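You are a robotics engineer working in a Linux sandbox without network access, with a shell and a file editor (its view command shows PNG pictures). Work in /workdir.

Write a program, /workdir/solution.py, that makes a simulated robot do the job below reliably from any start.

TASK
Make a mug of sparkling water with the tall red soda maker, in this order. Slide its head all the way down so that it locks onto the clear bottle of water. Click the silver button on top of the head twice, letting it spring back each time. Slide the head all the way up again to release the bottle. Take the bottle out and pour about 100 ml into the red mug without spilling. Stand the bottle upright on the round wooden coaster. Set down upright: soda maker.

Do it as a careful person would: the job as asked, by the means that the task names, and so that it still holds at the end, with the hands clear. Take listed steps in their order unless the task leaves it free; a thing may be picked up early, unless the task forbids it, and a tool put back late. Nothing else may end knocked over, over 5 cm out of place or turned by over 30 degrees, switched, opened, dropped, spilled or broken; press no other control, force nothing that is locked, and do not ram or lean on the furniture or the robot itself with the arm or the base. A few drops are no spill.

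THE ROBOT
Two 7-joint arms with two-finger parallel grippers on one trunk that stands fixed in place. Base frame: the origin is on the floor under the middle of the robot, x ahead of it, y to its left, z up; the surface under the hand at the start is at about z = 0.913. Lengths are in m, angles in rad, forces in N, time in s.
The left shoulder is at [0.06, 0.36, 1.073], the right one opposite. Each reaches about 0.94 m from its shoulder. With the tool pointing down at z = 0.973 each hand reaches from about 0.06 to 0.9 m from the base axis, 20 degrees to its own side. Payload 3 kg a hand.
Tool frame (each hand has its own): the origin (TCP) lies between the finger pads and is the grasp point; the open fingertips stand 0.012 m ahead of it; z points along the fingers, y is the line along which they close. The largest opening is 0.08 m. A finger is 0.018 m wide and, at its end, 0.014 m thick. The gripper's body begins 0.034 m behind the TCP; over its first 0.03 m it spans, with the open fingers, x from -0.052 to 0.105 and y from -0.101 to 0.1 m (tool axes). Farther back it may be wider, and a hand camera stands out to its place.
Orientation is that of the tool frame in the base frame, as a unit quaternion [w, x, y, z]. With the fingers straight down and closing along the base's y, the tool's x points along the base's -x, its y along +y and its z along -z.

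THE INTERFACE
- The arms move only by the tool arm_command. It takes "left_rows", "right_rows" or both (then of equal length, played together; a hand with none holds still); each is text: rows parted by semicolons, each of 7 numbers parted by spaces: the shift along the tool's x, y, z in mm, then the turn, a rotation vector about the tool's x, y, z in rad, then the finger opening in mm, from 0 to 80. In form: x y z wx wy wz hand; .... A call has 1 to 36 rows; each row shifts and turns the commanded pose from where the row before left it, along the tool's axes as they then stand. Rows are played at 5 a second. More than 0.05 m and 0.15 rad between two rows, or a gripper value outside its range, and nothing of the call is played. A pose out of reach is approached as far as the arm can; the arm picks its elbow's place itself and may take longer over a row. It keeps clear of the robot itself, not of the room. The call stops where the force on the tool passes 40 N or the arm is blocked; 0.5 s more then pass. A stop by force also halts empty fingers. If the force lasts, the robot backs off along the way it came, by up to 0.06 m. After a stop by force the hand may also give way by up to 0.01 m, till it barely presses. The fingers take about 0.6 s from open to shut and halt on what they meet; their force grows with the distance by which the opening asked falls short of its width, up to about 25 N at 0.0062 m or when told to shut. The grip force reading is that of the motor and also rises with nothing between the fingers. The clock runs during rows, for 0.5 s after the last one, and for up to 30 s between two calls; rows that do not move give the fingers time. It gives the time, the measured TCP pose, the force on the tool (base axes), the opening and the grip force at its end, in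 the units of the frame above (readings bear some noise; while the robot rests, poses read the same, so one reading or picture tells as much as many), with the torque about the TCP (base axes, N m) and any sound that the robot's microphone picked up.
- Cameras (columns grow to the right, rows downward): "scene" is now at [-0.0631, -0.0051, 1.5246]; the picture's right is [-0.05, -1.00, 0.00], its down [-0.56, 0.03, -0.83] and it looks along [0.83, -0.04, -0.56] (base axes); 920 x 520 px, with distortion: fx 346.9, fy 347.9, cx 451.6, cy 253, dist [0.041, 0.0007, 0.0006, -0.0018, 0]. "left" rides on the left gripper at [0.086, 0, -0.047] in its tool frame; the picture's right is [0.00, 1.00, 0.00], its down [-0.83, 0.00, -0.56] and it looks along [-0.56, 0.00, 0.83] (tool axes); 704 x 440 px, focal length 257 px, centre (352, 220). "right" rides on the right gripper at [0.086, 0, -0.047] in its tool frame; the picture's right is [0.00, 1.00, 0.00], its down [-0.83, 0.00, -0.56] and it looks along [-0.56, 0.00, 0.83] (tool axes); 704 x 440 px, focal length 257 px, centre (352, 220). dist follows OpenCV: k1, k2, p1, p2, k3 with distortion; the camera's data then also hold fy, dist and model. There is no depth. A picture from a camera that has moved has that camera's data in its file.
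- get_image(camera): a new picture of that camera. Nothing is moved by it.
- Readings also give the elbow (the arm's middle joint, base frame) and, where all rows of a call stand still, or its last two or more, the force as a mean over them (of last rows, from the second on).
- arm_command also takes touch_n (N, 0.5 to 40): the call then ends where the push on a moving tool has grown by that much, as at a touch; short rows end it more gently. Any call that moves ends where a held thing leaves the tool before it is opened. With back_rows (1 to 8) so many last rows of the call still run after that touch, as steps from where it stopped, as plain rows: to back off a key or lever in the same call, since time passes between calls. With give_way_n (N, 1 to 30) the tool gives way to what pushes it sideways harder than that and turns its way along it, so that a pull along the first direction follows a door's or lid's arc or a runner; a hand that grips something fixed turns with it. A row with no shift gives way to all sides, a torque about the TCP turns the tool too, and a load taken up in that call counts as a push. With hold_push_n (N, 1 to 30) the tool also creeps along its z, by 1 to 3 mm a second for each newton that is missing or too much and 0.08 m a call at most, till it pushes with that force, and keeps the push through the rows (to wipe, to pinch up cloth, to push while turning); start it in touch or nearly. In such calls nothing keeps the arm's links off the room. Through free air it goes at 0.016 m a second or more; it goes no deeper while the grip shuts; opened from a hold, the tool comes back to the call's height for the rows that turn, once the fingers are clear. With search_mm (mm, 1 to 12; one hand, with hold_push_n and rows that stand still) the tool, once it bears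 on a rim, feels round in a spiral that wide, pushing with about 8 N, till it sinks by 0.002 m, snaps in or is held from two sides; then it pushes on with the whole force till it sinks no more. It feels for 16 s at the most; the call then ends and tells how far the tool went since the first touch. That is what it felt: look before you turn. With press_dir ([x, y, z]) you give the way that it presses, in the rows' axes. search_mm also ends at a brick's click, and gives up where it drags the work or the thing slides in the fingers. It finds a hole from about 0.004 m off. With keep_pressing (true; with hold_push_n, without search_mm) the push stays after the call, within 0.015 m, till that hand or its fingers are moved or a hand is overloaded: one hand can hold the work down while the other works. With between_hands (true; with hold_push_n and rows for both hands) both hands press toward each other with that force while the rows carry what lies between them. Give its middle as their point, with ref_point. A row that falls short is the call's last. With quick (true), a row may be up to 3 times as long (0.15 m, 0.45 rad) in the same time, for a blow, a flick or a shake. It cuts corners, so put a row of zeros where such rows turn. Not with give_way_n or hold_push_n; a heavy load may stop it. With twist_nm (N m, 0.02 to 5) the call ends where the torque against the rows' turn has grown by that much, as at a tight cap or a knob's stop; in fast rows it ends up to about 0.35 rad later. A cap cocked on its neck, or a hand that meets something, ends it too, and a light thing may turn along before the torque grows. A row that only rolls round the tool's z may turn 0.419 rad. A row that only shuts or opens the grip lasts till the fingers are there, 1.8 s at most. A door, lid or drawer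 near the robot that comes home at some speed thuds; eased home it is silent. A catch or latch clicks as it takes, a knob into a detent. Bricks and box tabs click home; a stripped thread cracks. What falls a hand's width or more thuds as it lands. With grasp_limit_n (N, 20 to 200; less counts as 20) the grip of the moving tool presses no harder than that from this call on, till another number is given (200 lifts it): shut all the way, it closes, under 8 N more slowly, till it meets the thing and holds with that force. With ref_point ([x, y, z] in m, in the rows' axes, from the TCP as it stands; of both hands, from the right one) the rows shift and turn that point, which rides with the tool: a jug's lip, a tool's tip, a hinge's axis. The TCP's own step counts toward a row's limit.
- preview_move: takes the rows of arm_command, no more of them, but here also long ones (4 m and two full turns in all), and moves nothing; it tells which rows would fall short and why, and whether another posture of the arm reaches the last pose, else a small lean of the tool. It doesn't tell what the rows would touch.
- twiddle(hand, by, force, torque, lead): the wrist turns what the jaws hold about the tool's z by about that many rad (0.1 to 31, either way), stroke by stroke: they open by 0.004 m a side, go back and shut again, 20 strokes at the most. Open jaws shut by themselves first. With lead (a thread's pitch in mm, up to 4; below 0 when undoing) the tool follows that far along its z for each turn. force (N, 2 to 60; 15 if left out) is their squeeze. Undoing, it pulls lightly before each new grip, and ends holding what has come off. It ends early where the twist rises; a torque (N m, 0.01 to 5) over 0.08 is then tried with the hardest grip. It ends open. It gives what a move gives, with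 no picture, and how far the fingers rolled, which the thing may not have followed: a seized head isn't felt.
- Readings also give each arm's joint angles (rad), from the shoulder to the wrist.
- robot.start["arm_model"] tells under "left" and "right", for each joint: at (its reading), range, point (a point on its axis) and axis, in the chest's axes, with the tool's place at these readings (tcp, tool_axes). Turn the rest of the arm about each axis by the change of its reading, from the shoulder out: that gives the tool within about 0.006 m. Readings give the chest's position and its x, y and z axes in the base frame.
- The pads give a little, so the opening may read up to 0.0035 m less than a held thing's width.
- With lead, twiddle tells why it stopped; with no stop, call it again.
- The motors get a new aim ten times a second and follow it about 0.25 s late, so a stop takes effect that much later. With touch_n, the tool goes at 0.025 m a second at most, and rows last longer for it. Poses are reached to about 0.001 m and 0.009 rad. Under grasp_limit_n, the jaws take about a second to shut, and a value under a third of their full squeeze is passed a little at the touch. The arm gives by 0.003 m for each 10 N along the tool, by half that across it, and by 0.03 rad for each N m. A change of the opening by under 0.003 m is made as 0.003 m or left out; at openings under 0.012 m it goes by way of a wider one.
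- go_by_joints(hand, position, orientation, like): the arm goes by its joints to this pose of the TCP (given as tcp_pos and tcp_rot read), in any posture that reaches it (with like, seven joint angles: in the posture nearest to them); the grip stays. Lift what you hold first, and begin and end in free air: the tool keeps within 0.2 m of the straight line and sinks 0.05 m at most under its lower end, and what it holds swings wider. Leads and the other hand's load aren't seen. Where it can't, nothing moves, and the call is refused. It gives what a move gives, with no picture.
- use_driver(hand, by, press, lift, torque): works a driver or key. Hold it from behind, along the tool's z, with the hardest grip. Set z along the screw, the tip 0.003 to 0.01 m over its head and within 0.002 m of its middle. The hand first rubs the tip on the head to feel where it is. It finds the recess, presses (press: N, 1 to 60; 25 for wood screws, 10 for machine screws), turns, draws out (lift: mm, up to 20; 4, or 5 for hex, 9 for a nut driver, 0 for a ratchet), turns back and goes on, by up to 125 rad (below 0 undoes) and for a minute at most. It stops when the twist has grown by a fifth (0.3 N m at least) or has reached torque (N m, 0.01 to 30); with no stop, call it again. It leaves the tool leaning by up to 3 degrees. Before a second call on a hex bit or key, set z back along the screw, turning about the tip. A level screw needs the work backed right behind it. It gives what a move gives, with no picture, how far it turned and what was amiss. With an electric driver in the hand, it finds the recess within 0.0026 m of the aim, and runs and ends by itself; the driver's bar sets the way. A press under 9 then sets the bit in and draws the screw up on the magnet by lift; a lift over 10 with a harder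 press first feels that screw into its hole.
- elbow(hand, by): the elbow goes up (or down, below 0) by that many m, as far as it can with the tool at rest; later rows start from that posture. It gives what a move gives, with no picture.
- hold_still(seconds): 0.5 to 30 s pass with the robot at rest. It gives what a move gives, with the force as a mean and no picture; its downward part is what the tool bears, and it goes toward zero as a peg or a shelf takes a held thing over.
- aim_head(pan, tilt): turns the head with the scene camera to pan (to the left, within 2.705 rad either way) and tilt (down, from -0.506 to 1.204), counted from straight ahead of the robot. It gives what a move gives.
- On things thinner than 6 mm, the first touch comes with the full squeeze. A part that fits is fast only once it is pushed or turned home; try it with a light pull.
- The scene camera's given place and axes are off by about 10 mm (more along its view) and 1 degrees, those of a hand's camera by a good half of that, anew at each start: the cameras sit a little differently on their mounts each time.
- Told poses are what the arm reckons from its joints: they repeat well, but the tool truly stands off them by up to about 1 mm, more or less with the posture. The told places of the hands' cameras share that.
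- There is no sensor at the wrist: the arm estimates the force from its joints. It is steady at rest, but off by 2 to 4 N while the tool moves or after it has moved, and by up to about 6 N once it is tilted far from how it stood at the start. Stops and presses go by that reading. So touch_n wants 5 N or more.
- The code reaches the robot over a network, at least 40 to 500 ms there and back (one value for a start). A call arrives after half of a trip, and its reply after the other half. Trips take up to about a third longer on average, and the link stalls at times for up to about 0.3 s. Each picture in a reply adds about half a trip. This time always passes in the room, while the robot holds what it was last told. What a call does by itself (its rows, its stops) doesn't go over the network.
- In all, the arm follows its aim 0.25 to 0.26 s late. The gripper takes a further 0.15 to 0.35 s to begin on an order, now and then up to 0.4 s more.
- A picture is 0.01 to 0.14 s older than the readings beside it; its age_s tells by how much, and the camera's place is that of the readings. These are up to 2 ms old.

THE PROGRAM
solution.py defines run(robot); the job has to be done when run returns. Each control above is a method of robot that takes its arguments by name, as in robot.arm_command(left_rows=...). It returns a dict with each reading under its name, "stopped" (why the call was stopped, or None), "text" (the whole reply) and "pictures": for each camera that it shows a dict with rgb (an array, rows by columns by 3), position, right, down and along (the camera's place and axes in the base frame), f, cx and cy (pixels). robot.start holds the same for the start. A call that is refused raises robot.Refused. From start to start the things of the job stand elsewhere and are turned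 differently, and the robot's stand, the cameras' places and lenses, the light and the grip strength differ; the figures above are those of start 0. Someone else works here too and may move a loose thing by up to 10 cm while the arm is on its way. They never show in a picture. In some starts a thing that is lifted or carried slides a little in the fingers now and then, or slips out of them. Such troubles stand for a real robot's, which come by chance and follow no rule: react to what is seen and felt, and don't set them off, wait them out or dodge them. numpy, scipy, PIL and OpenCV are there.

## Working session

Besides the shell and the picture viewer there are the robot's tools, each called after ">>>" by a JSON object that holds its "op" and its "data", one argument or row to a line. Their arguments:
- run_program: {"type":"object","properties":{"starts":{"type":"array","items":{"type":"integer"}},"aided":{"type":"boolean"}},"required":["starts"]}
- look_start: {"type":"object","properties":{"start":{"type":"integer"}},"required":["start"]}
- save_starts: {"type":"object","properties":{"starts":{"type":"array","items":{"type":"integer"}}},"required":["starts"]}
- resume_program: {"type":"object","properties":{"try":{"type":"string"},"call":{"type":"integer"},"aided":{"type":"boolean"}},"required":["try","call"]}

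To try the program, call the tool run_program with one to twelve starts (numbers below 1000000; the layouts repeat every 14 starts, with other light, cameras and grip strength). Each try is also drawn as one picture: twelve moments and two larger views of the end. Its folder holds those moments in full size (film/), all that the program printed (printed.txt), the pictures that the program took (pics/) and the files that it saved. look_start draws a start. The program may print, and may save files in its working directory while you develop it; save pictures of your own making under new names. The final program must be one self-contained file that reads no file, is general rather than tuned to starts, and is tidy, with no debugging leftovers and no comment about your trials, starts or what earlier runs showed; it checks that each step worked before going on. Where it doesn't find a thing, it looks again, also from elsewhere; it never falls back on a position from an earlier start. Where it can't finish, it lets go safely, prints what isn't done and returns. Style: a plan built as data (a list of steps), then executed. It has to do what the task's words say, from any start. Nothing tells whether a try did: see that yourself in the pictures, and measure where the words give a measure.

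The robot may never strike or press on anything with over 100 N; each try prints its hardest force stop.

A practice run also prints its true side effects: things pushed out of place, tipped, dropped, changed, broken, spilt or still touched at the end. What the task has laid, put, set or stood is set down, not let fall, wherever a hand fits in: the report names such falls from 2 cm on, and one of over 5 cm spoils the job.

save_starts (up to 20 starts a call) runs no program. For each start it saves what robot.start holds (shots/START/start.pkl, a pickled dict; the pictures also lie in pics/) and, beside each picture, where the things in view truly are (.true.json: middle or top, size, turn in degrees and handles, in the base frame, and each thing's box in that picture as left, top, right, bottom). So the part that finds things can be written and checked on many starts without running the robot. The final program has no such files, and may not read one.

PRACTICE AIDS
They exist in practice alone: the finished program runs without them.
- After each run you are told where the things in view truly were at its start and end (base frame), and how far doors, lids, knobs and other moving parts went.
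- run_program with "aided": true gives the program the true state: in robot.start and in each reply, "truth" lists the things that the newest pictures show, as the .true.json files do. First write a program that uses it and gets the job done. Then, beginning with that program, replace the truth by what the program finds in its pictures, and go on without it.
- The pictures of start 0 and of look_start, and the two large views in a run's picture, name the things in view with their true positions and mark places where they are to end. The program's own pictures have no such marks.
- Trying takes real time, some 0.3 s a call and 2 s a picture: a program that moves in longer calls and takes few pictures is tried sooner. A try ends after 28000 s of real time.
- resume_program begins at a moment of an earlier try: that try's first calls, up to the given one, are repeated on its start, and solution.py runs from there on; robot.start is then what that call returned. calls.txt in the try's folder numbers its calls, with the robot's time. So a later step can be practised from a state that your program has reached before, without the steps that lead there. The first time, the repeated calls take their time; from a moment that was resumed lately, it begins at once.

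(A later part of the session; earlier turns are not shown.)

View /workdir/dev/m0.png

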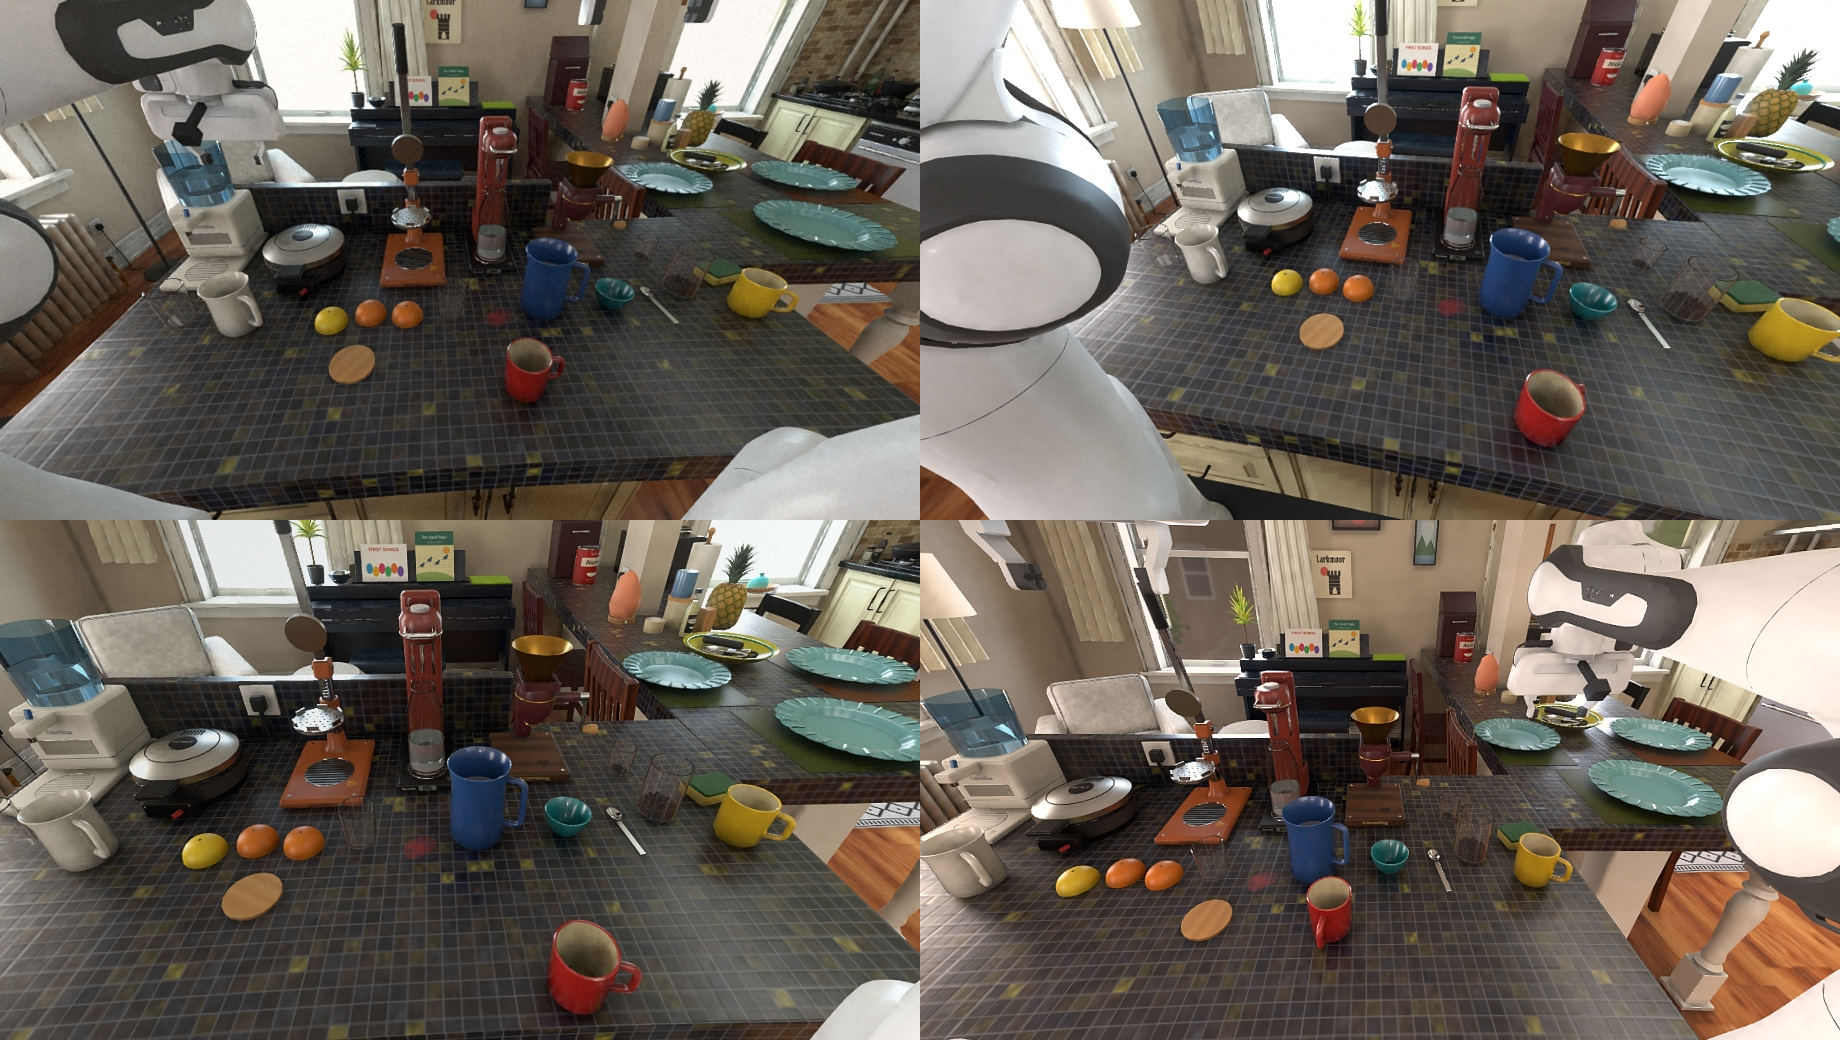

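View /workdir/dev/m1.png

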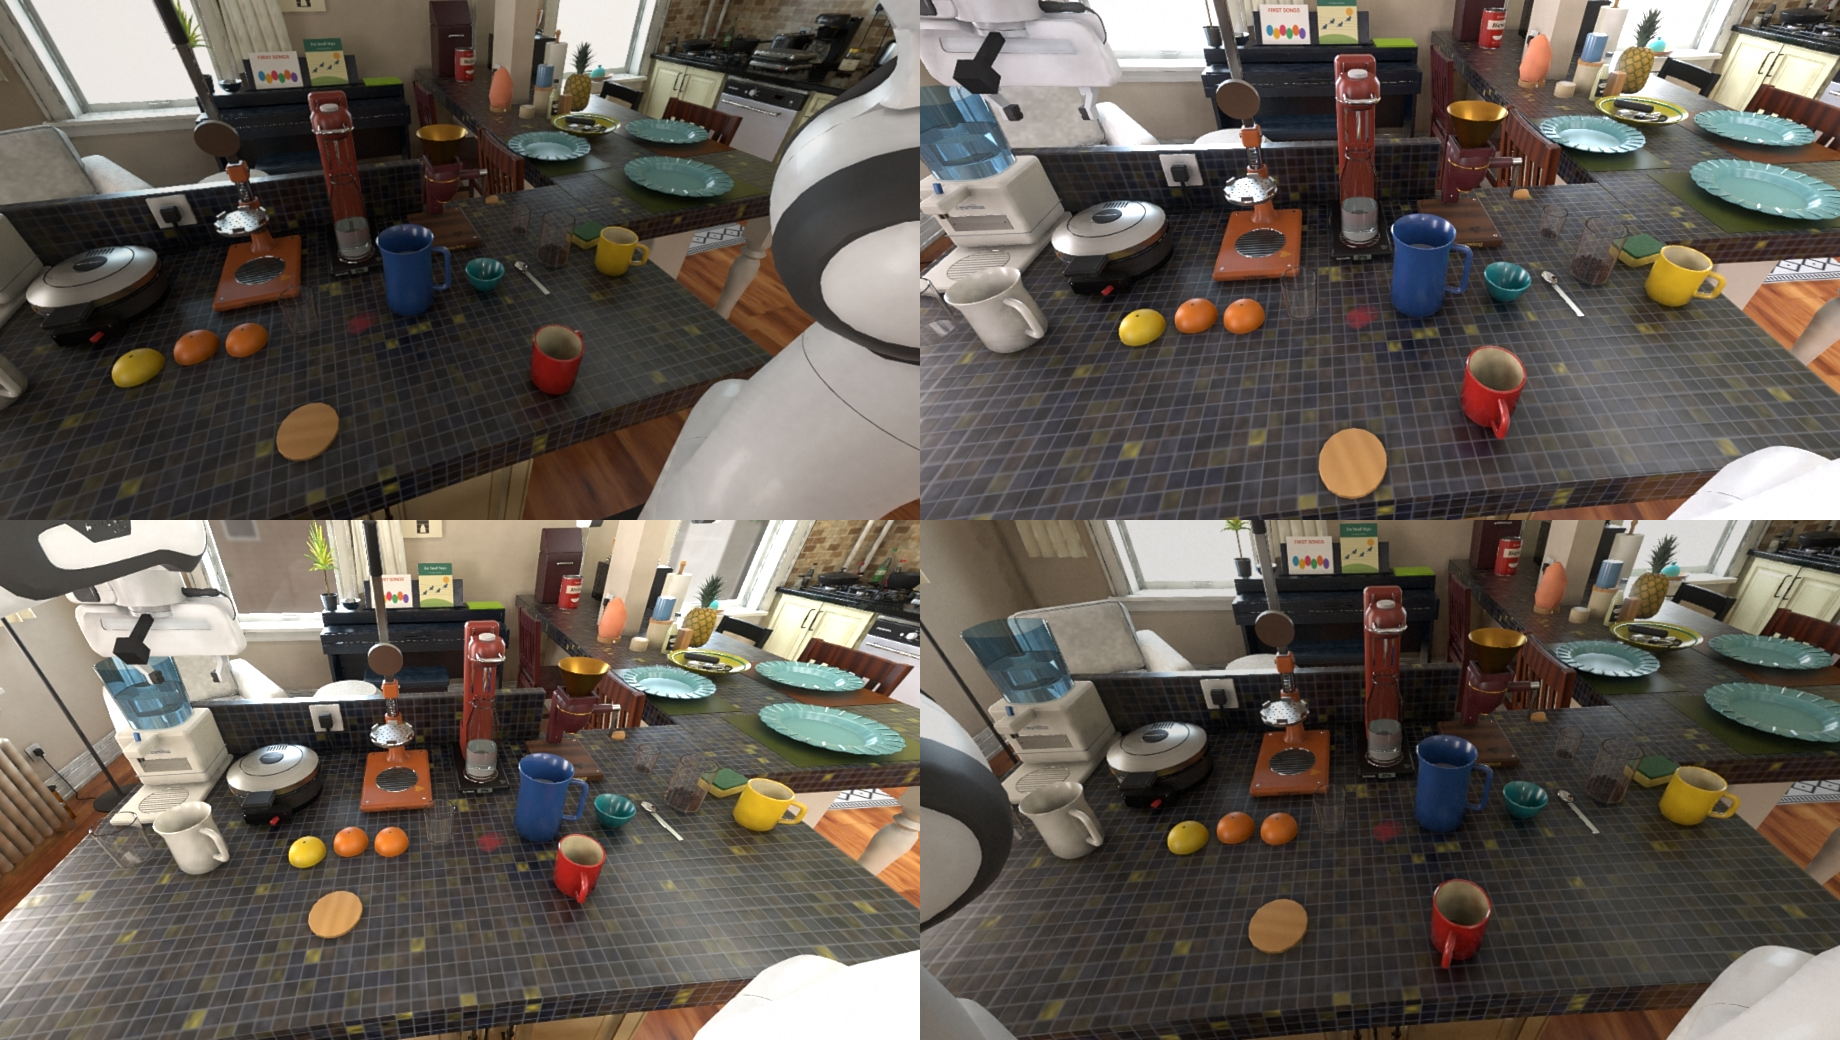

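View /workdir/dev/m2.png

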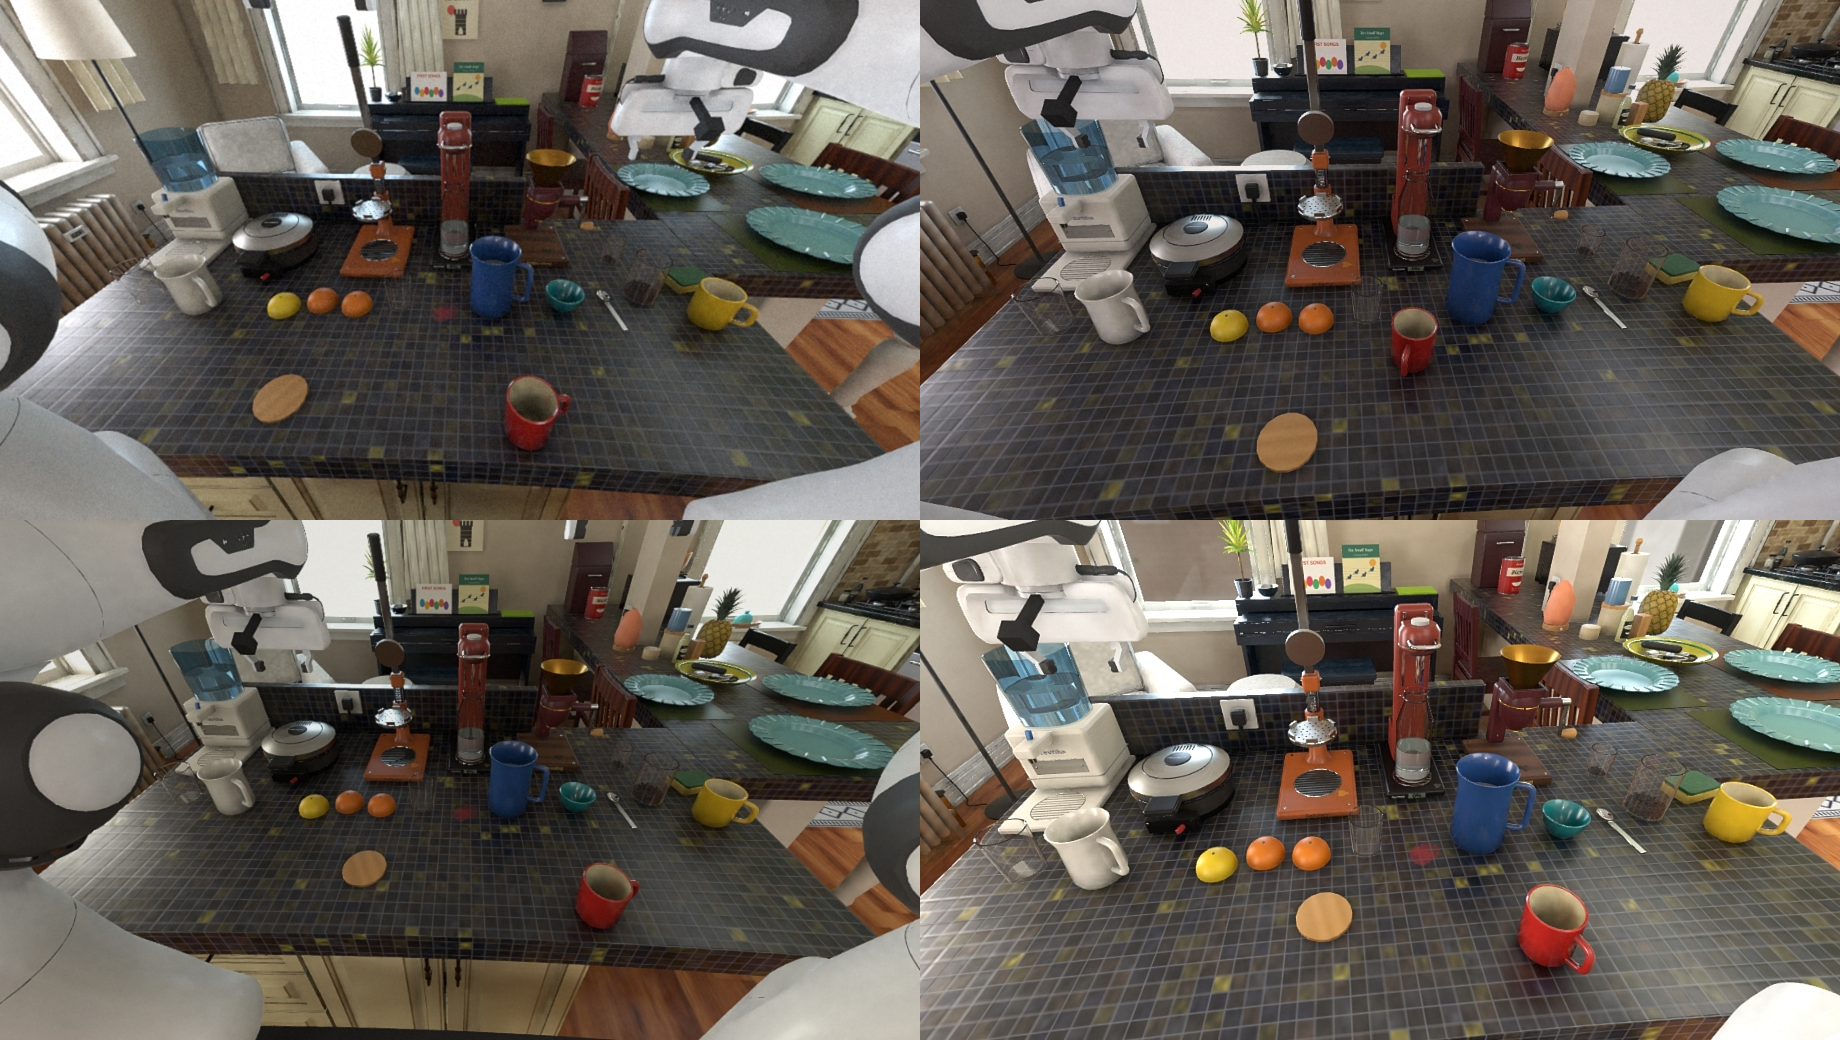

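View /workdir/dev/m3.png

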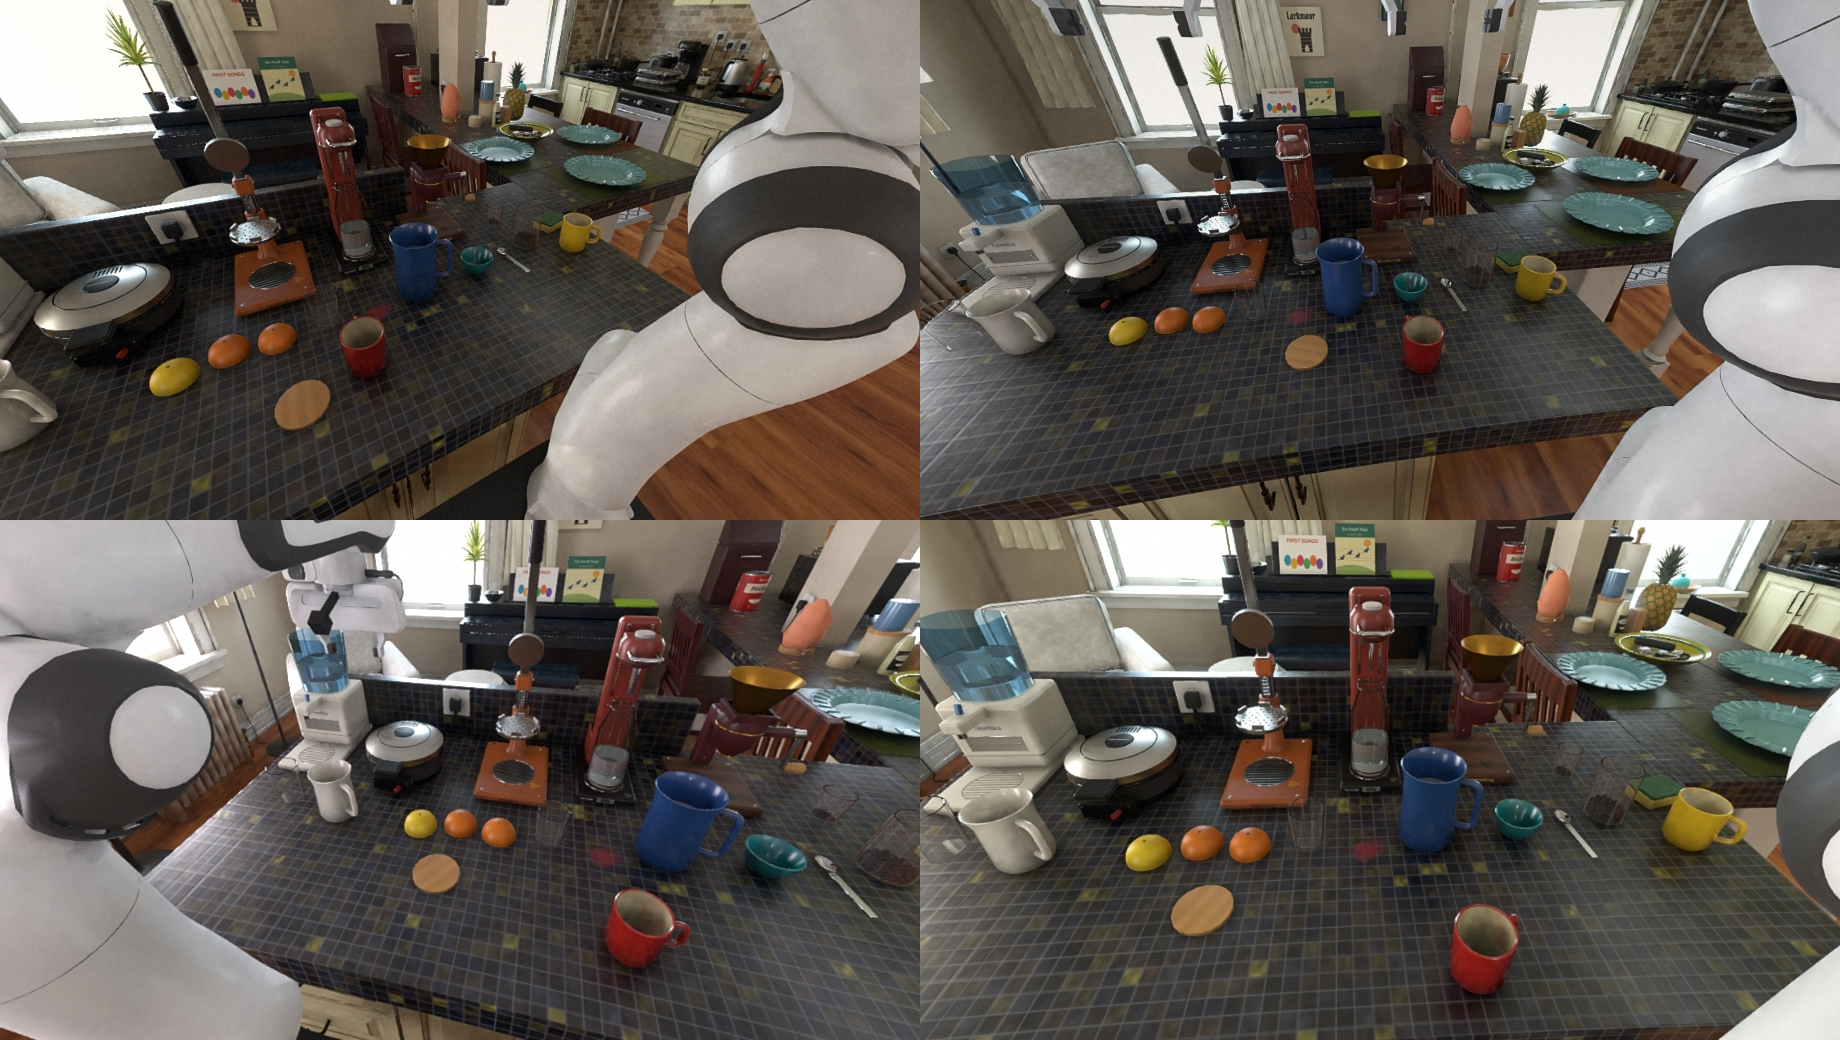

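```bash
cd /workdir; cat > dev/z.py <<'E'
import json,cv2,numpy as np
out=[]
for i in [2,5,11,14,15,17,18]:
    im=cv2.imread(f'shots/{i}/pics/000_scene.png')
    th={t['name']:t for t in json.load(open(f'shots/{i}/pics/000_scene.true.json'))['things']}
    b=th['soda maker bottle']['box']; cx=(b[0]+b[2])//2; y1=b[3]+25
    out.append(cv2.resize(im[y1-240:y1,cx-36:cx+36],None,fx=3.7,fy=3.7,interpolation=cv2.INTER_CUBIC))
cv2.imwrite('dev/z.png',np.hstack(out))
E
python3 dev/z.py; python3 - <<'E'
import json
for i in [3,8,17]:
  for c in ['scene','left','right']:
    for t in json.load(open(f'/workdir/shots/{i}/pics/000_{c}.true.json'))['things']:
        if c=='scene' or t['name']=='mug': print(i,c,t['name'],t['centre'],t.get('size'),t.get('foot_top_z'))
E
```

```text
3 scene soda maker head [0.786, 0.23, 1.266] None None
3 scene soda maker button [0.78, 0.23, 1.297] None None
3 scene soda maker bottle [0.78, 0.23, 1.043] [0.084, 0.08, 0.22] [0.933, 1.153]
3 scene mug [0.392, 0.078, 0.961] [0.117, 0.084, 0.095] [0.913, 1.008]
3 scene coaster [0.431, 0.328, 0.916] [0.096, 0.096, 0.006] [0.913, 0.919]
3 scene mug [0.529, -0.393, 0.961] [0.117, 0.084, 0.095] [0.913, 1.008]
3 scene coffee bean jar [0.62, -0.26, 0.973] [0.08, 0.08, 0.12] [0.913, 1.033]
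3 scene sponge [0.67, -0.4, 0.929] None None
3 scene coffee mill crank [0.81, -0.148, 1.038] None None
3 scene ground coffee glass [0.76, -0.23, 0.951] [0.056, 0.056, 0.075] [0.913, 0.988]
3 scene teaspoon [0.558, -0.17, 0.918] [0.027, 0.131, 0.01] [0.913, 0.923]
3 scene coffee mill hopper [0.81, -0.02, 1.171] [0.124, 0.118, 0.086] [1.128, 1.214]
3 left mug [0.392, 0.078, 0.961] [0.117, 0.084, 0.095] [0.913, 1.008]
3 left mug [0.529, -0.393, 0.961] [0.117, 0.084, 0.095] [0.913, 1.008]
3 right mug [0.392, 0.078, 0.961] [0.117, 0.084, 0.095] [0.913, 1.008]
3 right mug [0.529, -0.393, 0.961] [0.117, 0.084, 0.095] [0.913, 1.008]
8 scene soda maker head [0.786, 0.03, 1.266] None None
8 scene soda maker button [0.78, 0.03, 1.297] None None
8 scene soda maker bottle [0.78, 0.03, 1.043] [0.084, 0.08, 0.22] [0.933, 1.153]
8 scene mug [0.261, -0.131, 0.961] [0.117, 0.084, 0.095] [0.913, 1.008]
8 scene coaster [0.301, 0.347, 0.916] [0.096, 0.096, 0.006] [0.913, 0.919]
8 scene coffee mill hopper [0.81, -0.22, 1.171] [0.124, 0.118, 0.086] [1.128, 1.214]
8 scene coffee mill crank [0.81, -0.348, 1.038] None None
8 scene coffee bean jar [0.62, -0.46, 0.973] [0.08, 0.08, 0.12] [0.913, 1.033]
8 scene grounds cup [0.57, -0.25, 0.938] [0.09, 0.09, 0.051] [0.913, 0.964]
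8 scene teaspoon [0.558, -0.37, 0.918] [0.027, 0.131, 0.01] [0.913, 0.923]
8 scene ground coffee glass [0.76, -0.43, 0.951] [0.056, 0.056, 0.075] [0.913, 0.988]
8 scene mug [0.529, -0.593, 0.961] [0.117, 0.084, 0.095] [0.913, 1.008]
8 scene water pitcher [0.564, -0.087, 0.998] [0.152, 0.11, 0.171] [0.913, 1.084]
8 scene coffee mill [0.83, -0.227, 1.029] [0.183, 0.2, 0.232] [0.913, 1.145]
8 left mug [0.261, -0.131, 0.961] [0.117, 0.084, 0.095] [0.913, 1.008]
8 left mug [0.529, -0.593, 0.961] [0.117, 0.084, 0.095] [0.913, 1.008]
8 right mug [0.261, -0.131, 0.961] [0.117, 0.084, 0.095] [0.913, 1.008]
8 right mug [0.529, -0.593, 0.961] [0.117, 0.084, 0.095] [0.913, 1.008]
17 scene soda maker head [0.786, 0.23, 1.266] None None
17 scene soda maker button [0.78, 0.23, 1.297] None None
17 scene soda maker bottle [0.78, 0.23, 1.043] [0.084, 0.08, 0.22] [0.933, 1.153]
17 scene mug [0.392, 0.078, 0.961] [0.117, 0.084, 0.095] [0.913, 1.008]
17 scene coaster [0.431, 0.328, 0.916] [0.096, 0.096, 0.006] [0.913, 0.919]
17 scene mug [0.529, -0.393, 0.961] [0.117, 0.084, 0.095] [0.913, 1.008]
17 scene coffee bean jar [0.62, -0.26, 0.973] [0.08, 0.08, 0.12] [0.913, 1.033]
17 scene sponge [0.67, -0.4, 0.929] None None
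17 scene coffee mill crank [0.81, -0.148, 1.038] None None
17 scene ground coffee glass [0.76, -0.23, 0.951] [0.056, 0.056, 0.075] [0.913, 0.988]
17 scene teaspoon [0.558, -0.17, 0.918] [0.027, 0.131, 0.01] [0.913, 0.923]
17 scene coffee mill hopper [0.81, -0.02, 1.171] [0.124, 0.118, 0.086] [1.128, 1.214]
17 left mug [0.392, 0.078, 0.961] [0.117, 0.084, 0.095] [0.913, 1.008]
17 left mug [0.529, -0.393, 0.961] [0.117, 0.084, 0.095] [0.913, 1.008]
17 right mug [0.392, 0.078, 0.961] [0.117, 0.084, 0.095] [0.913, 1.008]
17 right mug [0.529, -0.393, 0.961] [0.117, 0.084, 0.095] [0.913, 1.008]
```

View /workdir/dev/z.png

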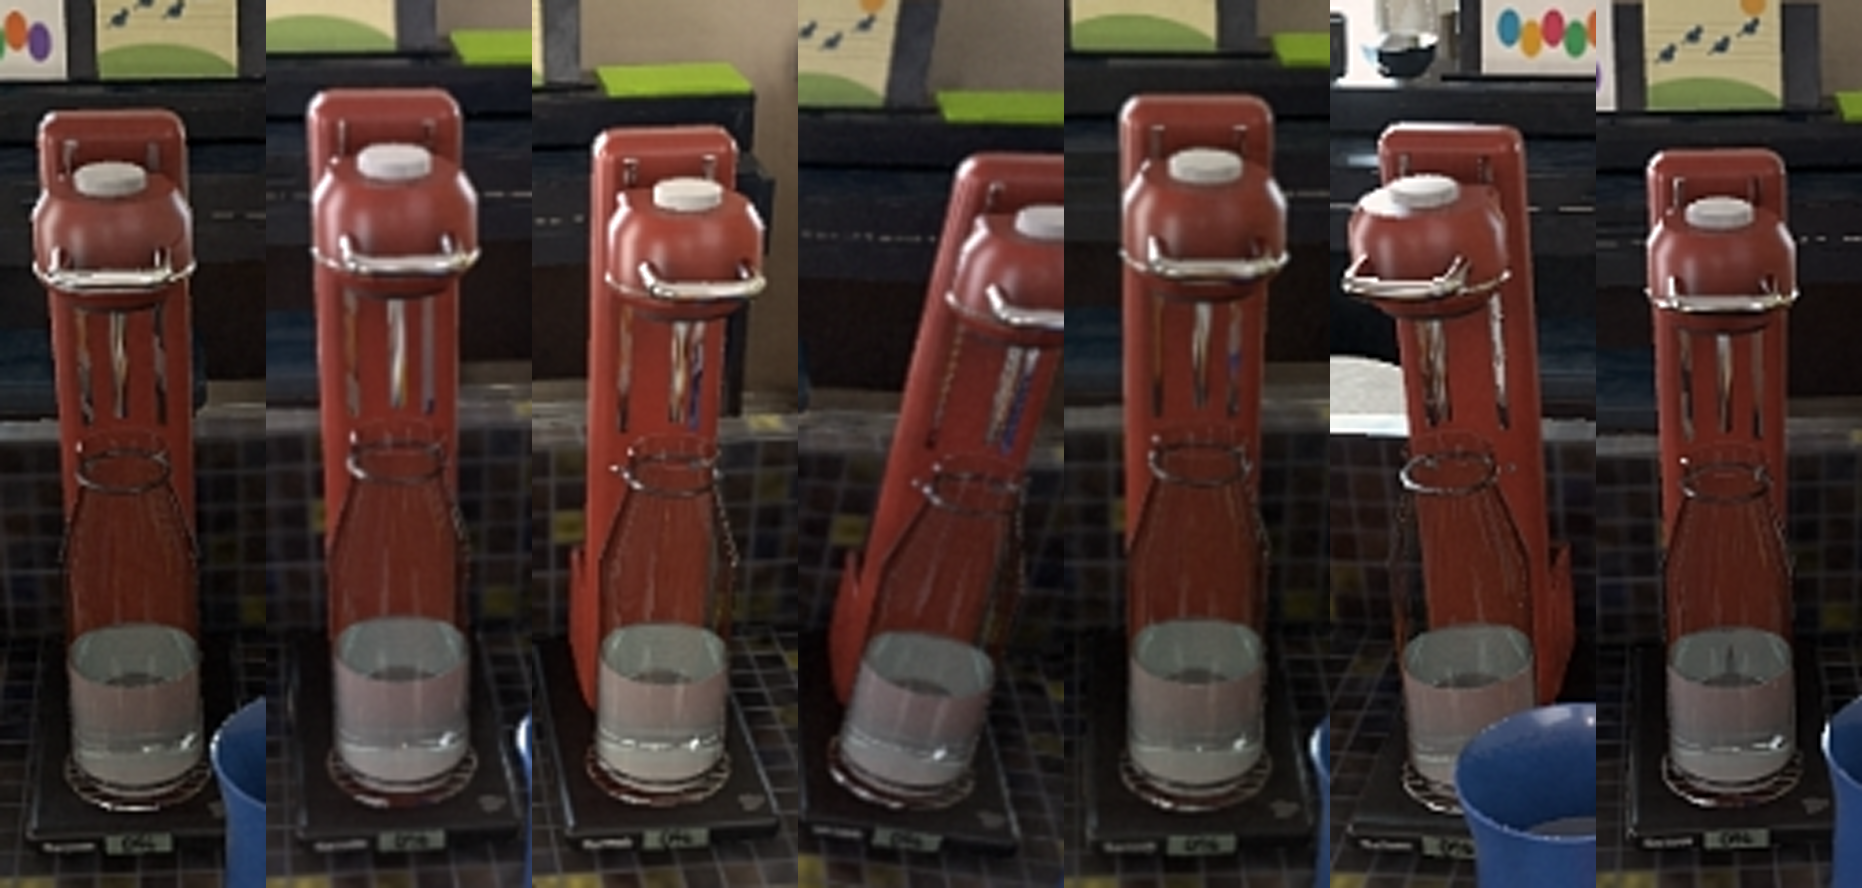

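```bash
cd /workdir; cat > dev/kin.py <<'E'
import numpy as np, pickle
from scipy.spatial.transform import Rotation as Rot
from scipy.optimize import least_squares
S=pickle.load(open('/workdir/shots/0/start.pkl','rb'))
def rod(a,t):
    K=np.array([[0,-a[2],a[1]],[a[2],0,-a[0]],[-a[1],a[0],0]])
    return np.eye(3)+np.sin(t)*K+(1-np.cos(t))*K@K
class Arm:
    def __init__(s,side,st=S):
        m=st['arm_model'][side]; c=np.array(st['chest position'])
        s.at=np.array(m['at']); s.rng=np.array(m['range']); s.pt=np.array(m['point'])+c
        s.ax=np.array(m['axis']); s.ax/=np.linalg.norm(s.ax,axis=1)[:,None]; s.tcp=np.array(m['tcp'])+c; s.R=np.array(m['tool_axes']).T
    def fk(s,q):
        R=np.eye(3); t=np.zeros(3); P=[];A=[]
        for i in range(7):
            P.append(R@s.pt[i]+t); A.append(R@s.ax[i])
            Q=rod(s.ax[i],q[i]-s.at[i]); t=t+R@(s.pt[i]-Q@s.pt[i]); R=R@Q
        return R@s.tcp+t,R@s.R,np.array(P),np.array(A)
    def ik(s,p,R,q0,n=60,m=0.05):
        q=np.array(q0,float)
        for k in range(n):
            pp,RR,P,A=s.fk(q)
            e=np.r_[p-pp,0.3*Rot.from_matrix(R@RR.T).as_rotvec()]
            if np.linalg.norm(e)<2e-4: return q
            J=np.vstack([np.cross(A,pp-P).T,0.3*A.T])
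            free=np.ones(7,bool)
            for _ in range(3):
                Jf=J*free
                dq=Jf.T@np.linalg.solve(Jf@Jf.T+4e-4*np.eye(6),e)
                bad=((q+dq<s.rng[:,0]+m)|(q+dq>s.rng[:,1]-m))&free
                if not bad.any():break
                free&=~bad
            dq*=min(1,0.4/np.abs(dq).max()) if np.abs(dq).max()>0 else 1
            q=np.clip(q+dq,s.rng[:,0]+m,s.rng[:,1]-m)
        return None
    def margin(s,q): return np.minimum(q-s.rng[:,0],s.rng[:,1]-q).min()
def tool(yaw,pitch,roll=0):
    "pitch: below horizontal; roll 0: camera on top"
    y,p=np.radians([yaw,pitch])
    z=np.array([np.cos(y)*np.cos(p),np.sin(y)*np.cos(p),-np.sin(p)])
    x=np.array([np.cos(y)*np.sin(p),np.sin(y)*np.sin(p),np.cos(p)])
    return np.c_[x,np.cross(z,x),z]@rod([0,0,1],np.radians(roll))
if __name__=='__main__':
    np.set_printoptions(precision=2,suppress=True,linewidth=200)
    rng=np.random.default_rng(0)
    for side in ['left','right']:
        a=Arm(side)
        print(side, a.fk(np.zeros(7))[2], a.fk(np.zeros(7))[3],a.fk(np.zeros(7))[:2])
    for side in ['left','right']:
      a=Arm(side)
      for p,o in [((.78,-.17,1.12),(0,0,0)),((.78,-.17,1.12),(0,0,180)),((.83,-.02,1.12),(0,0,0)),((.83,.08,1.12),(0,0,0)),((.78,.23,1.12),(0,0,0))]:
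        sols=[]
        for k in range(30):
            q=a.ik(np.array(p),tool(*o),rng.uniform(a.rng[:,0],a.rng[:,1]))
            if q is not None: sols.append(q)
        sols.sort(key=lambda q:-a.margin(q))
        print(side,p,o,len(sols))
        for q in sols[:4]: print('    ',q,round(a.margin(q),2),a.fk(q)[2][3])
E
python3 dev/kin.py
```

```text
left [[ 0.06  0.36  1.07]
 [ 0.06  0.36  1.07]
 [ 0.06  0.36  1.39]
 [ 0.14  0.36  1.39]
 [ 0.06  0.36  1.77]
 [ 0.06  0.36  1.77]
 [-0.03  0.36  1.88]] [[ 0.  0. -1.]
 [-0.  1.  0.]
 [ 0. -0. -1.]
 [ 0.  1.  0.]
 [ 0. -0. -1.]
 [-0.  1.  0.]
 [ 0.  0. -1.]] (array([-0.03,  0.36,  1.98]), array([[ 1., -0., -0.],
       [ 0.,  1., -0.],
       [ 0.,  0.,  1.]]))
right [[ 0.06 -0.36  1.07]
 [ 0.06 -0.36  1.07]
 [ 0.06 -0.36  1.39]
 [ 0.14 -0.36  1.39]
 [ 0.06 -0.36  1.77]
 [ 0.06 -0.36  1.77]
 [-0.03 -0.36  1.88]] [[ 0.  0.  1.]
 [-0.  1.  0.]
 [-0. -0.  1.]
 [-0.  1. -0.]
 [-0. -0.  1.]
 [-0.  1.  0.]
 [-0. -0.  1.]] (array([-0.03, -0.36,  1.98]), array([[ 1., -0., -0.],
       [ 0.,  1., -0.],
       [ 0.,  0.,  1.]]))
left (0.78, -0.17, 1.12) (0, 0, 0) 9
     [ 0.96  0.92 -0.45  1.03 -1.65  0.63 -1.04] 0.81 [0.26 0.14 1.21]
     [ 0.99  0.93 -0.51  1.03 -1.6   0.61 -1.03] 0.8 [0.26 0.13 1.2 ]
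     [ 0.52  0.89  0.36  1.07 -2.15  0.91 -1.13] 0.71 [0.3  0.19 1.21]
     [ 1.16  1.05 -0.9   1.04 -1.27  0.45 -1.06] 0.68 [0.24 0.11 1.19]
left (0.78, -0.17, 1.12) (0, 0, 180) 4
     [ 1.3   1.26 -1.31  1.1  -0.7   0.27  1.89] 0.19 [0.22 0.09 1.15]
     [-1.81 -1.61  1.47  1.13  0.41  0.22  1.23] 0.12 [0.21 0.07 1.07]
     [-1.82 -1.65  1.42  1.12  0.55  0.24  1.15] 0.07 [0.22 0.07 1.06]
     [-2.6  -0.89 -2.81  1.06 -2.13  0.9   2.02] 0.05 [0.3  0.19 1.21]
left (0.83, -0.02, 1.12) (0, 0, 0) 11
     [ 0.97  0.81 -0.72  1.27 -1.95  0.41 -0.63] 0.91 [0.26 0.17 1.25]
     [ 1.01  0.83 -0.78  1.27 -1.92  0.38 -0.61] 0.89 [0.26 0.16 1.24]
     [ 0.79  0.72 -0.41  1.3  -2.07  0.52 -0.71] 0.79 [0.27 0.19 1.26]
     [ 0.68  0.69 -0.25  1.31 -2.13  0.58 -0.75] 0.73 [0.28 0.21 1.26]
left (0.83, 0.08, 1.12) (0, 0, 0) 9
     [ 0.94  0.67 -0.73  1.48 -2.34  0.42 -0.32] 0.53 [0.25 0.2  1.28]
     [ 0.9   0.65 -0.68  1.48 -2.34  0.44 -0.34] 0.52 [0.25 0.2  1.29]
     [-1.89 -1.44  1.58  1.66 -0.08 -0.41 -1.62] 0.16 [0.24 0.09 1.11]
     [ 2.73 -0.83 -2.08  1.62 -2.68  0.9  -1.05] 0.13 [0.33 0.4  1.26]
left (0.78, 0.23, 1.12) (0, 0, 0) 6
     [-0.18  0.28  0.41  1.93 -2.8   0.67 -0.39] 0.07 [0.22 0.36 1.36]
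     [-0.53  0.35  0.79  1.94 -2.8   0.71 -0.52] 0.06 [0.23 0.39 1.35]
     [ 0.63  0.29 -0.46  1.91 -2.8   0.6  -0.15] 0.06 [0.21 0.29 1.35]
     [ 0.68  0.3  -0.51  1.91 -2.8   0.6  -0.14] 0.06 [0.21 0.29 1.35]
right (0.78, -0.17, 1.12) (0, 0, 0) 4
     [-2.06 -0.46  2.26  1.83 -2.65  0.52 -0.08] 0.21 [ 0.2  -0.23  1.33]
     [-2.01 -0.49  2.2   1.82 -2.65  0.51 -0.03] 0.21 [ 0.2  -0.22  1.33]
     [-0.04  0.32  0.36  1.88 -2.66  0.7  -0.5 ] 0.2 [ 0.23 -0.34  1.35]
     [-1.8  -0.75  1.9   1.78 -2.72  0.39  0.32] 0.14 [ 0.19 -0.15  1.29]
right (0.78, -0.17, 1.12) (0, 0, 180) 0
right (0.83, -0.02, 1.12) (0, 0, 0) 8
     [ 1.18  1.01 -1.2   1.3  -1.94  0.16 -0.27] 0.72 [ 0.24 -0.13  1.22]
     [ 0.72  0.64 -0.35  1.4  -2.21  0.54 -0.62] 0.65 [ 0.27 -0.22  1.28]
     [-2.1  -0.8   2.29  1.35 -2.07  0.35 -0.44] 0.58 [ 0.25 -0.16  1.25]
     [ 0.35  0.61  0.15  1.43 -2.34  0.69 -0.77] 0.52 [ 0.29 -0.26  1.28]
right (0.83, 0.08, 1.12) (0, 0, 0) 9
     [ 0.75  0.83 -0.28  1.12 -1.93  0.58 -0.9 ] 0.9 [ 0.29 -0.18  1.23]
     [ 0.8   0.84 -0.39  1.11 -1.88  0.54 -0.89] 0.89 [ 0.28 -0.18  1.23]
     [ 0.98  0.93 -0.74  1.1  -1.65  0.4  -0.85] 0.79 [ 0.27 -0.15  1.21]
     [ 1.02  0.97 -0.83  1.1  -1.59  0.37 -0.85] 0.76 [ 0.26 -0.14  1.21]
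right (0.78, 0.23, 1.12) (0, 0, 0) 3
     [ 0.55  1.38  1.07  0.46 -2.64  0.95 -1.53] 0.23 [ 0.29 -0.13  1.1 ]
     [-2.07 -1.53  1.53  0.54  0.1   0.53 -1.68] 0.2 [ 0.28 -0.12  1.09]
     [-2.11 -1.61  1.29  0.49  0.43  0.57 -1.76] 0.12 [ 0.29 -0.13  1.09]
```

```bash
cd /workdir; cat > dev/lib.py <<'E'
import numpy as np, pickle, cv2, sys
from scipy.spatial.transform import Rotation as Rot
sys.path.insert(0,'/workdir/dev')
from kin import Arm, tool, rod
np.set_printoptions(precision=4,suppress=True,linewidth=200)
def q2R(q): return Rot.from_quat([q[1],q[2],q[3],q[0]]).as_matrix()
def R2q(R):
    q=Rot.from_matrix(R).as_quat(); return [float(q[3]),float(q[0]),float(q[1]),float(q[2])]
class Bot:
    def __init__(s,robot):
        s.r=robot; s.last=robot.start; s.n=0
        s.gap={h:80 for h in('left','right')}
    def pose(s,h): return np.array(s.last[h+'_tcp_pos']),q2R(s.last[h+'_tcp_rot'])
    def show(s,h,tag=''):
        l=s.last
        print(tag,'t',l['t'],h,l[h+'_tcp_pos'],l[h+'_tcp_rot'],'F',l[h+'_force'],'T',l[h+'_ft_torque'],'gap',l[h+'_finger_gap'],l[h+'_gripper_force'],'q',l[h+'_joint angles'],'stop',l['stopped'], [ (k,v) for k,v in l.items() if 'sound' in k])
    def rows(s,h,p,R,step,rstep,gap,start=None):
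        p0,R0=start or s.pose(h)
        w=Rot.from_matrix(R0.T@R).as_rotvec()
        n=max(1,int(np.ceil(max(np.linalg.norm(p-p0)/step,np.linalg.norm(w)/rstep))))
        out=[]
        for i in range(n):
            Ri=R0@Rot.from_rotvec(w*i/n).as_matrix()
            out.append(np.r_[Ri.T@(p-p0)/n*1000,w/n,gap])
        return out
    def play(s,h,rows,**kw):
        for i in range(0,len(rows),36):
            s.last=s.r.arm_command(**{h+'_rows':'; '.join(' '.join('%.4f'%v for v in r) for r in rows[i:i+36])},**kw)
            if s.last['stopped']: break
        return s.last
    def move(s,h,p,R=None,step=0.03,rstep=0.12,gap=None,tag='move',**kw):
        if gap is not None: s.gap[h]=gap
        if R is None: R=s.pose(h)[1]
        s.play(h,s.rows(h,np.array(p,float),R,step,rstep,s.gap[h]),**kw); s.show(h,tag); return s.last
    def grip(s,h,gap,n=1,**kw):
        s.gap[h]=gap; s.play(h,[np.r_[np.zeros(6),gap]]*n,**kw); s.show(h,'grip')
    def joints(s,h,p,R,like=None):
        kw={} if like is None else {'like':[float(x) for x in like]}
        s.last=s.r.go_by_joints(hand=h,position=[float(x) for x in p],orientation=R2q(R),**kw); s.show(h,'joints')
    def pic(s,cam,name):
        p=s.r.get_image(camera=cam)['pictures'][cam]
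        pickle.dump(p,open(name+'.pkl','wb')); cv2.imwrite(name+'.png',p['rgb'][:,:,::-1]); return p
E
cat > solution.py <<'E'
import sys; sys.path.insert(0,'/workdir/dev')
from lib import *
def run(robot):
    b=Bot(robot)
    T={t['name']:t for t in robot.start['truth']}
    c=np.array(T['soda maker bottle']['centre']); c[2]=0
    h='right'
    b.joints(h,c+[-0.25,0,1.33],tool(0,0),like=[0.7,0.3,-0.3,1.8,-2.4,0.6,-0.4])
    print(b.last['text'])
    b.pic(h,'a0')
    b.move(h,c+[-0.14,0,1.33],tool(0,0)); print(b.last['text'], b.last.keys(), b.last['pictures'].keys()); b.pic(h,'a1')
    b.move(h,c+[-0.14,0,1.24],tool(0,0)); b.pic(h,'a2')
    b.move(h,c+[-0.14,0,1.17],tool(0,0)); b.pic(h,'a3'); b.pic('scene','s3')
    b.move(h,c+[-0.14,0,1.25],tool(0,0))
    b.move(h,c+[-0.12,-0.12,1.28],tool(50,0)); b.pic(h,'a4')
    b.move(h,c+[-0.12,-0.12,1.2],tool(50,0)); b.pic(h,'a5')
E
```

```text
(no output)
```

>>> {"op": "run_program", "data": {
  "starts": [2],
  "aided": true
}}

```text
start 2: the program ran to its end; ended at 19 s after 14 calls; force stops 0; side effects: none; picture: runs/002_start2/film.png
truly, at the start (base frame, m): soda maker head middle [0.786, 0.03, 1.266], slid to 0.0 (shut 0.0, open 0.083); soda maker button middle [0.78, 0.03, 1.297], slid to -0.0 (shut 0.0, open 0.004); soda maker bottle middle [0.78, 0.03, 1.043], turned -90.0 degrees; mug middle [0.246, -0.196, 0.961], turned -107.0 degrees; coaster middle [0.433, 0.327, 0.916], turned -115.0 degrees
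truly, at the end (base frame, m): soda maker head middle [0.786, 0.03, 1.266], slid to 0.0 (shut 0.0, open 0.083); soda maker button middle [0.78, 0.03, 1.297], slid to -0.0 (shut 0.0, open 0.004); soda maker bottle middle [0.78, 0.03, 1.043], turned -90.0 degrees; mug middle [0.246, -0.196, 0.961], turned -107.0 degrees; coaster middle [0.433, 0.327, 0.916], turned -115.0 degrees; coffee mill hopper middle [0.81, -0.22, 1.171], turned -90.0 degrees; water pitcher middle [0.564, -0.087, 0.998], turned -110.0 degrees; soda maker middle [0.83, 0.03, 1.113], turned -90.0 degrees; coffee mill middle [0.83, -0.227, 1.029], turned -90.0 degrees; gas cylinder middle [0.904, 0.03, 1.088], turned -90.0 degrees; grounds cup middle [0.57, -0.25, 0.938], turned -90.0 degrees; coffee mill crank middle [0.81, -0.348, 1.038], turned to -0.0 degrees (shut 0.0, open 360.0); press glass middle [0.56, 0.16, 0.956], turned -90.0 degrees; citrus press lever middle [0.822, 0.26, 1.316], turned to -75.0 degrees (shut -75.0, open 0.0); teaspoon middle [0.558, -0.37, 0.918], turned -82.0 degrees; ground coffee glass middle [0.76, -0.43, 0.951], turned -90.0 degrees
truly, parts that move: soda maker head slides from 0 (shut) to 83 (open) mm: 0 at the start, 0 to 0 on the way, 0 at the end; soda maker button slides from 0 (shut) to 4 (open) mm: -0 at the start, -0 to -0 on the way, -0 at the end; citrus press lever turns from -75 (shut) to 0 (open) degrees: -75 at the start, -75 to -75 on the way, -75 at the end; coffee mill crank turns from 0 (shut) to 360 (open) degrees: -0 at the start, -0 to -0 on the way, -0 at the end
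, -0.0001, 1.0]]
head pan, tilt: [-0.04, 0.625]
move t 5.3 right [0.6395, 0.0303, 1.3305] [-0.001, 0.707, -0.001, 0.707] F [-0.3, 2.6, -2.1] T [-0.1, -0.19, -0.3] gap 0.0801 0.0 q [0.408, 0.031, 0.29, 1.806, -1.883, 0.744, -1.166] stop None []
t: 5.3
left_tcp_pos: [0.2943, 0.1615, 1.531]
left_tcp_rot: [0.0, 0.0, 1.0, 0.001]
left_force: [-0.9, 0.0, -2.2]
left_ft_torque: [0.09, -0.01, 0.01]
left_finger_gap: 0.0801
left_gripper_force: 0.0
left_joint angles: [0.45, -0.195, 0.173, 0.932, 0.049, 2.403, 0.656]
left_elbow: [0.071, 0.339, 1.3991]
right_tcp_pos: [0.6395, 0.0303, 1.3305]
right_tcp_rot: [-0.001, 0.707, -0.001, 0.707]
right_force: [-0.3, 2.6, -2.1]
right_ft_torque: [-0.1, -0.19, -0.3]
right_finger_gap: 0.0801
right_gripper_force: 0.0
right_joint angles: [0.408, 0.031, 0.29, 1.806, -1.883, 0.744, -1.166]
right_elbow: [0.1321, -0.3029, 1.3861]
right joints allow a turn about the tool's z of: [3.142, -2.443]
chest position: [-0.0004, -0.0001, 1.0731]
chest axes: [[1.0, 0.0, 0.0003], [0.0, 1.0, 0.0], [-0.0003, 0.0, 1.0]]
head pan, tilt: [-0.04, 0.625] dict_keys(['stopped', 'text', 't', 'left_tcp_pos', 'left_tcp_rot', 'left_force', 'left_ft_torque', 'left_finger_gap', 'left_gripper_force', 'left_joint angles', 'left_elbow', 'right_tcp_pos', 'right_tcp_rot', 'right_force', 'right_ft_torque', 'right_finger_gap', 'right_gripper_force', 'right_joint angles', 'right_elbow', "right joints allow a turn about the tool's z of", 'chest position', 'chest axes', 'head pan, tilt', 'truth', 'pictures']) dict_keys([])
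move t 7.2 right [0.6402, 0.0302, 1.24] [0.001, 0.707, 0.001, 0.707] F [1.4, 1.5, -2.9] T [-0.3, -0.12, -0.16] gap 0.0801 0.0 q [0.422, 0.087, 0.297, 1.93, -2.047, 0.833, -0.956] stop None []
move t 8.8 right [0.6393, 0.0297, 1.1699] [0.001, 0.707, 0.001, 0.707] F [1.0, 2.9, -1.6] T [-0.4, -0.02, -0.28] gap 0.0801 0.0 q [0.436, 0.159, 0.302, 2.002, -2.149, 0.925, -0.813] stop None []
move t 10.9 right [0.6412, 0.0296, 1.25] [0.0, 0.707, -0.001, 0.707] F [1.2, 2.5, -1.2] T [-0.34, 0.1, -0.28] gap 0.0801 0.1 q [0.419, 0.079, 0.295, 1.918, -2.028, 0.819, -0.974] stop None []
move t 16.4 right [0.6596, -0.0892, 1.2795] [-0.298, 0.641, 0.301, 0.641] F [2.4, 3.3, -1.4] T [-0.02, 0.31, 0.18] gap 0.0801 0.1 q [-0.974, 1.161, 1.695, 1.836, -2.299, 0.016, -1.99] stop None []
move t 18.8 right [0.6605, -0.0903, 1.201] [-0.301, 0.642, 0.296, 0.64] F [2.6, 4.3, -2.3] T [0.05, 0.12, -0.05] gap 0.0801 0.1 q [-0.967, 1.405, 1.676, 1.918, -2.531, 0.099, -1.984] stop None []
```

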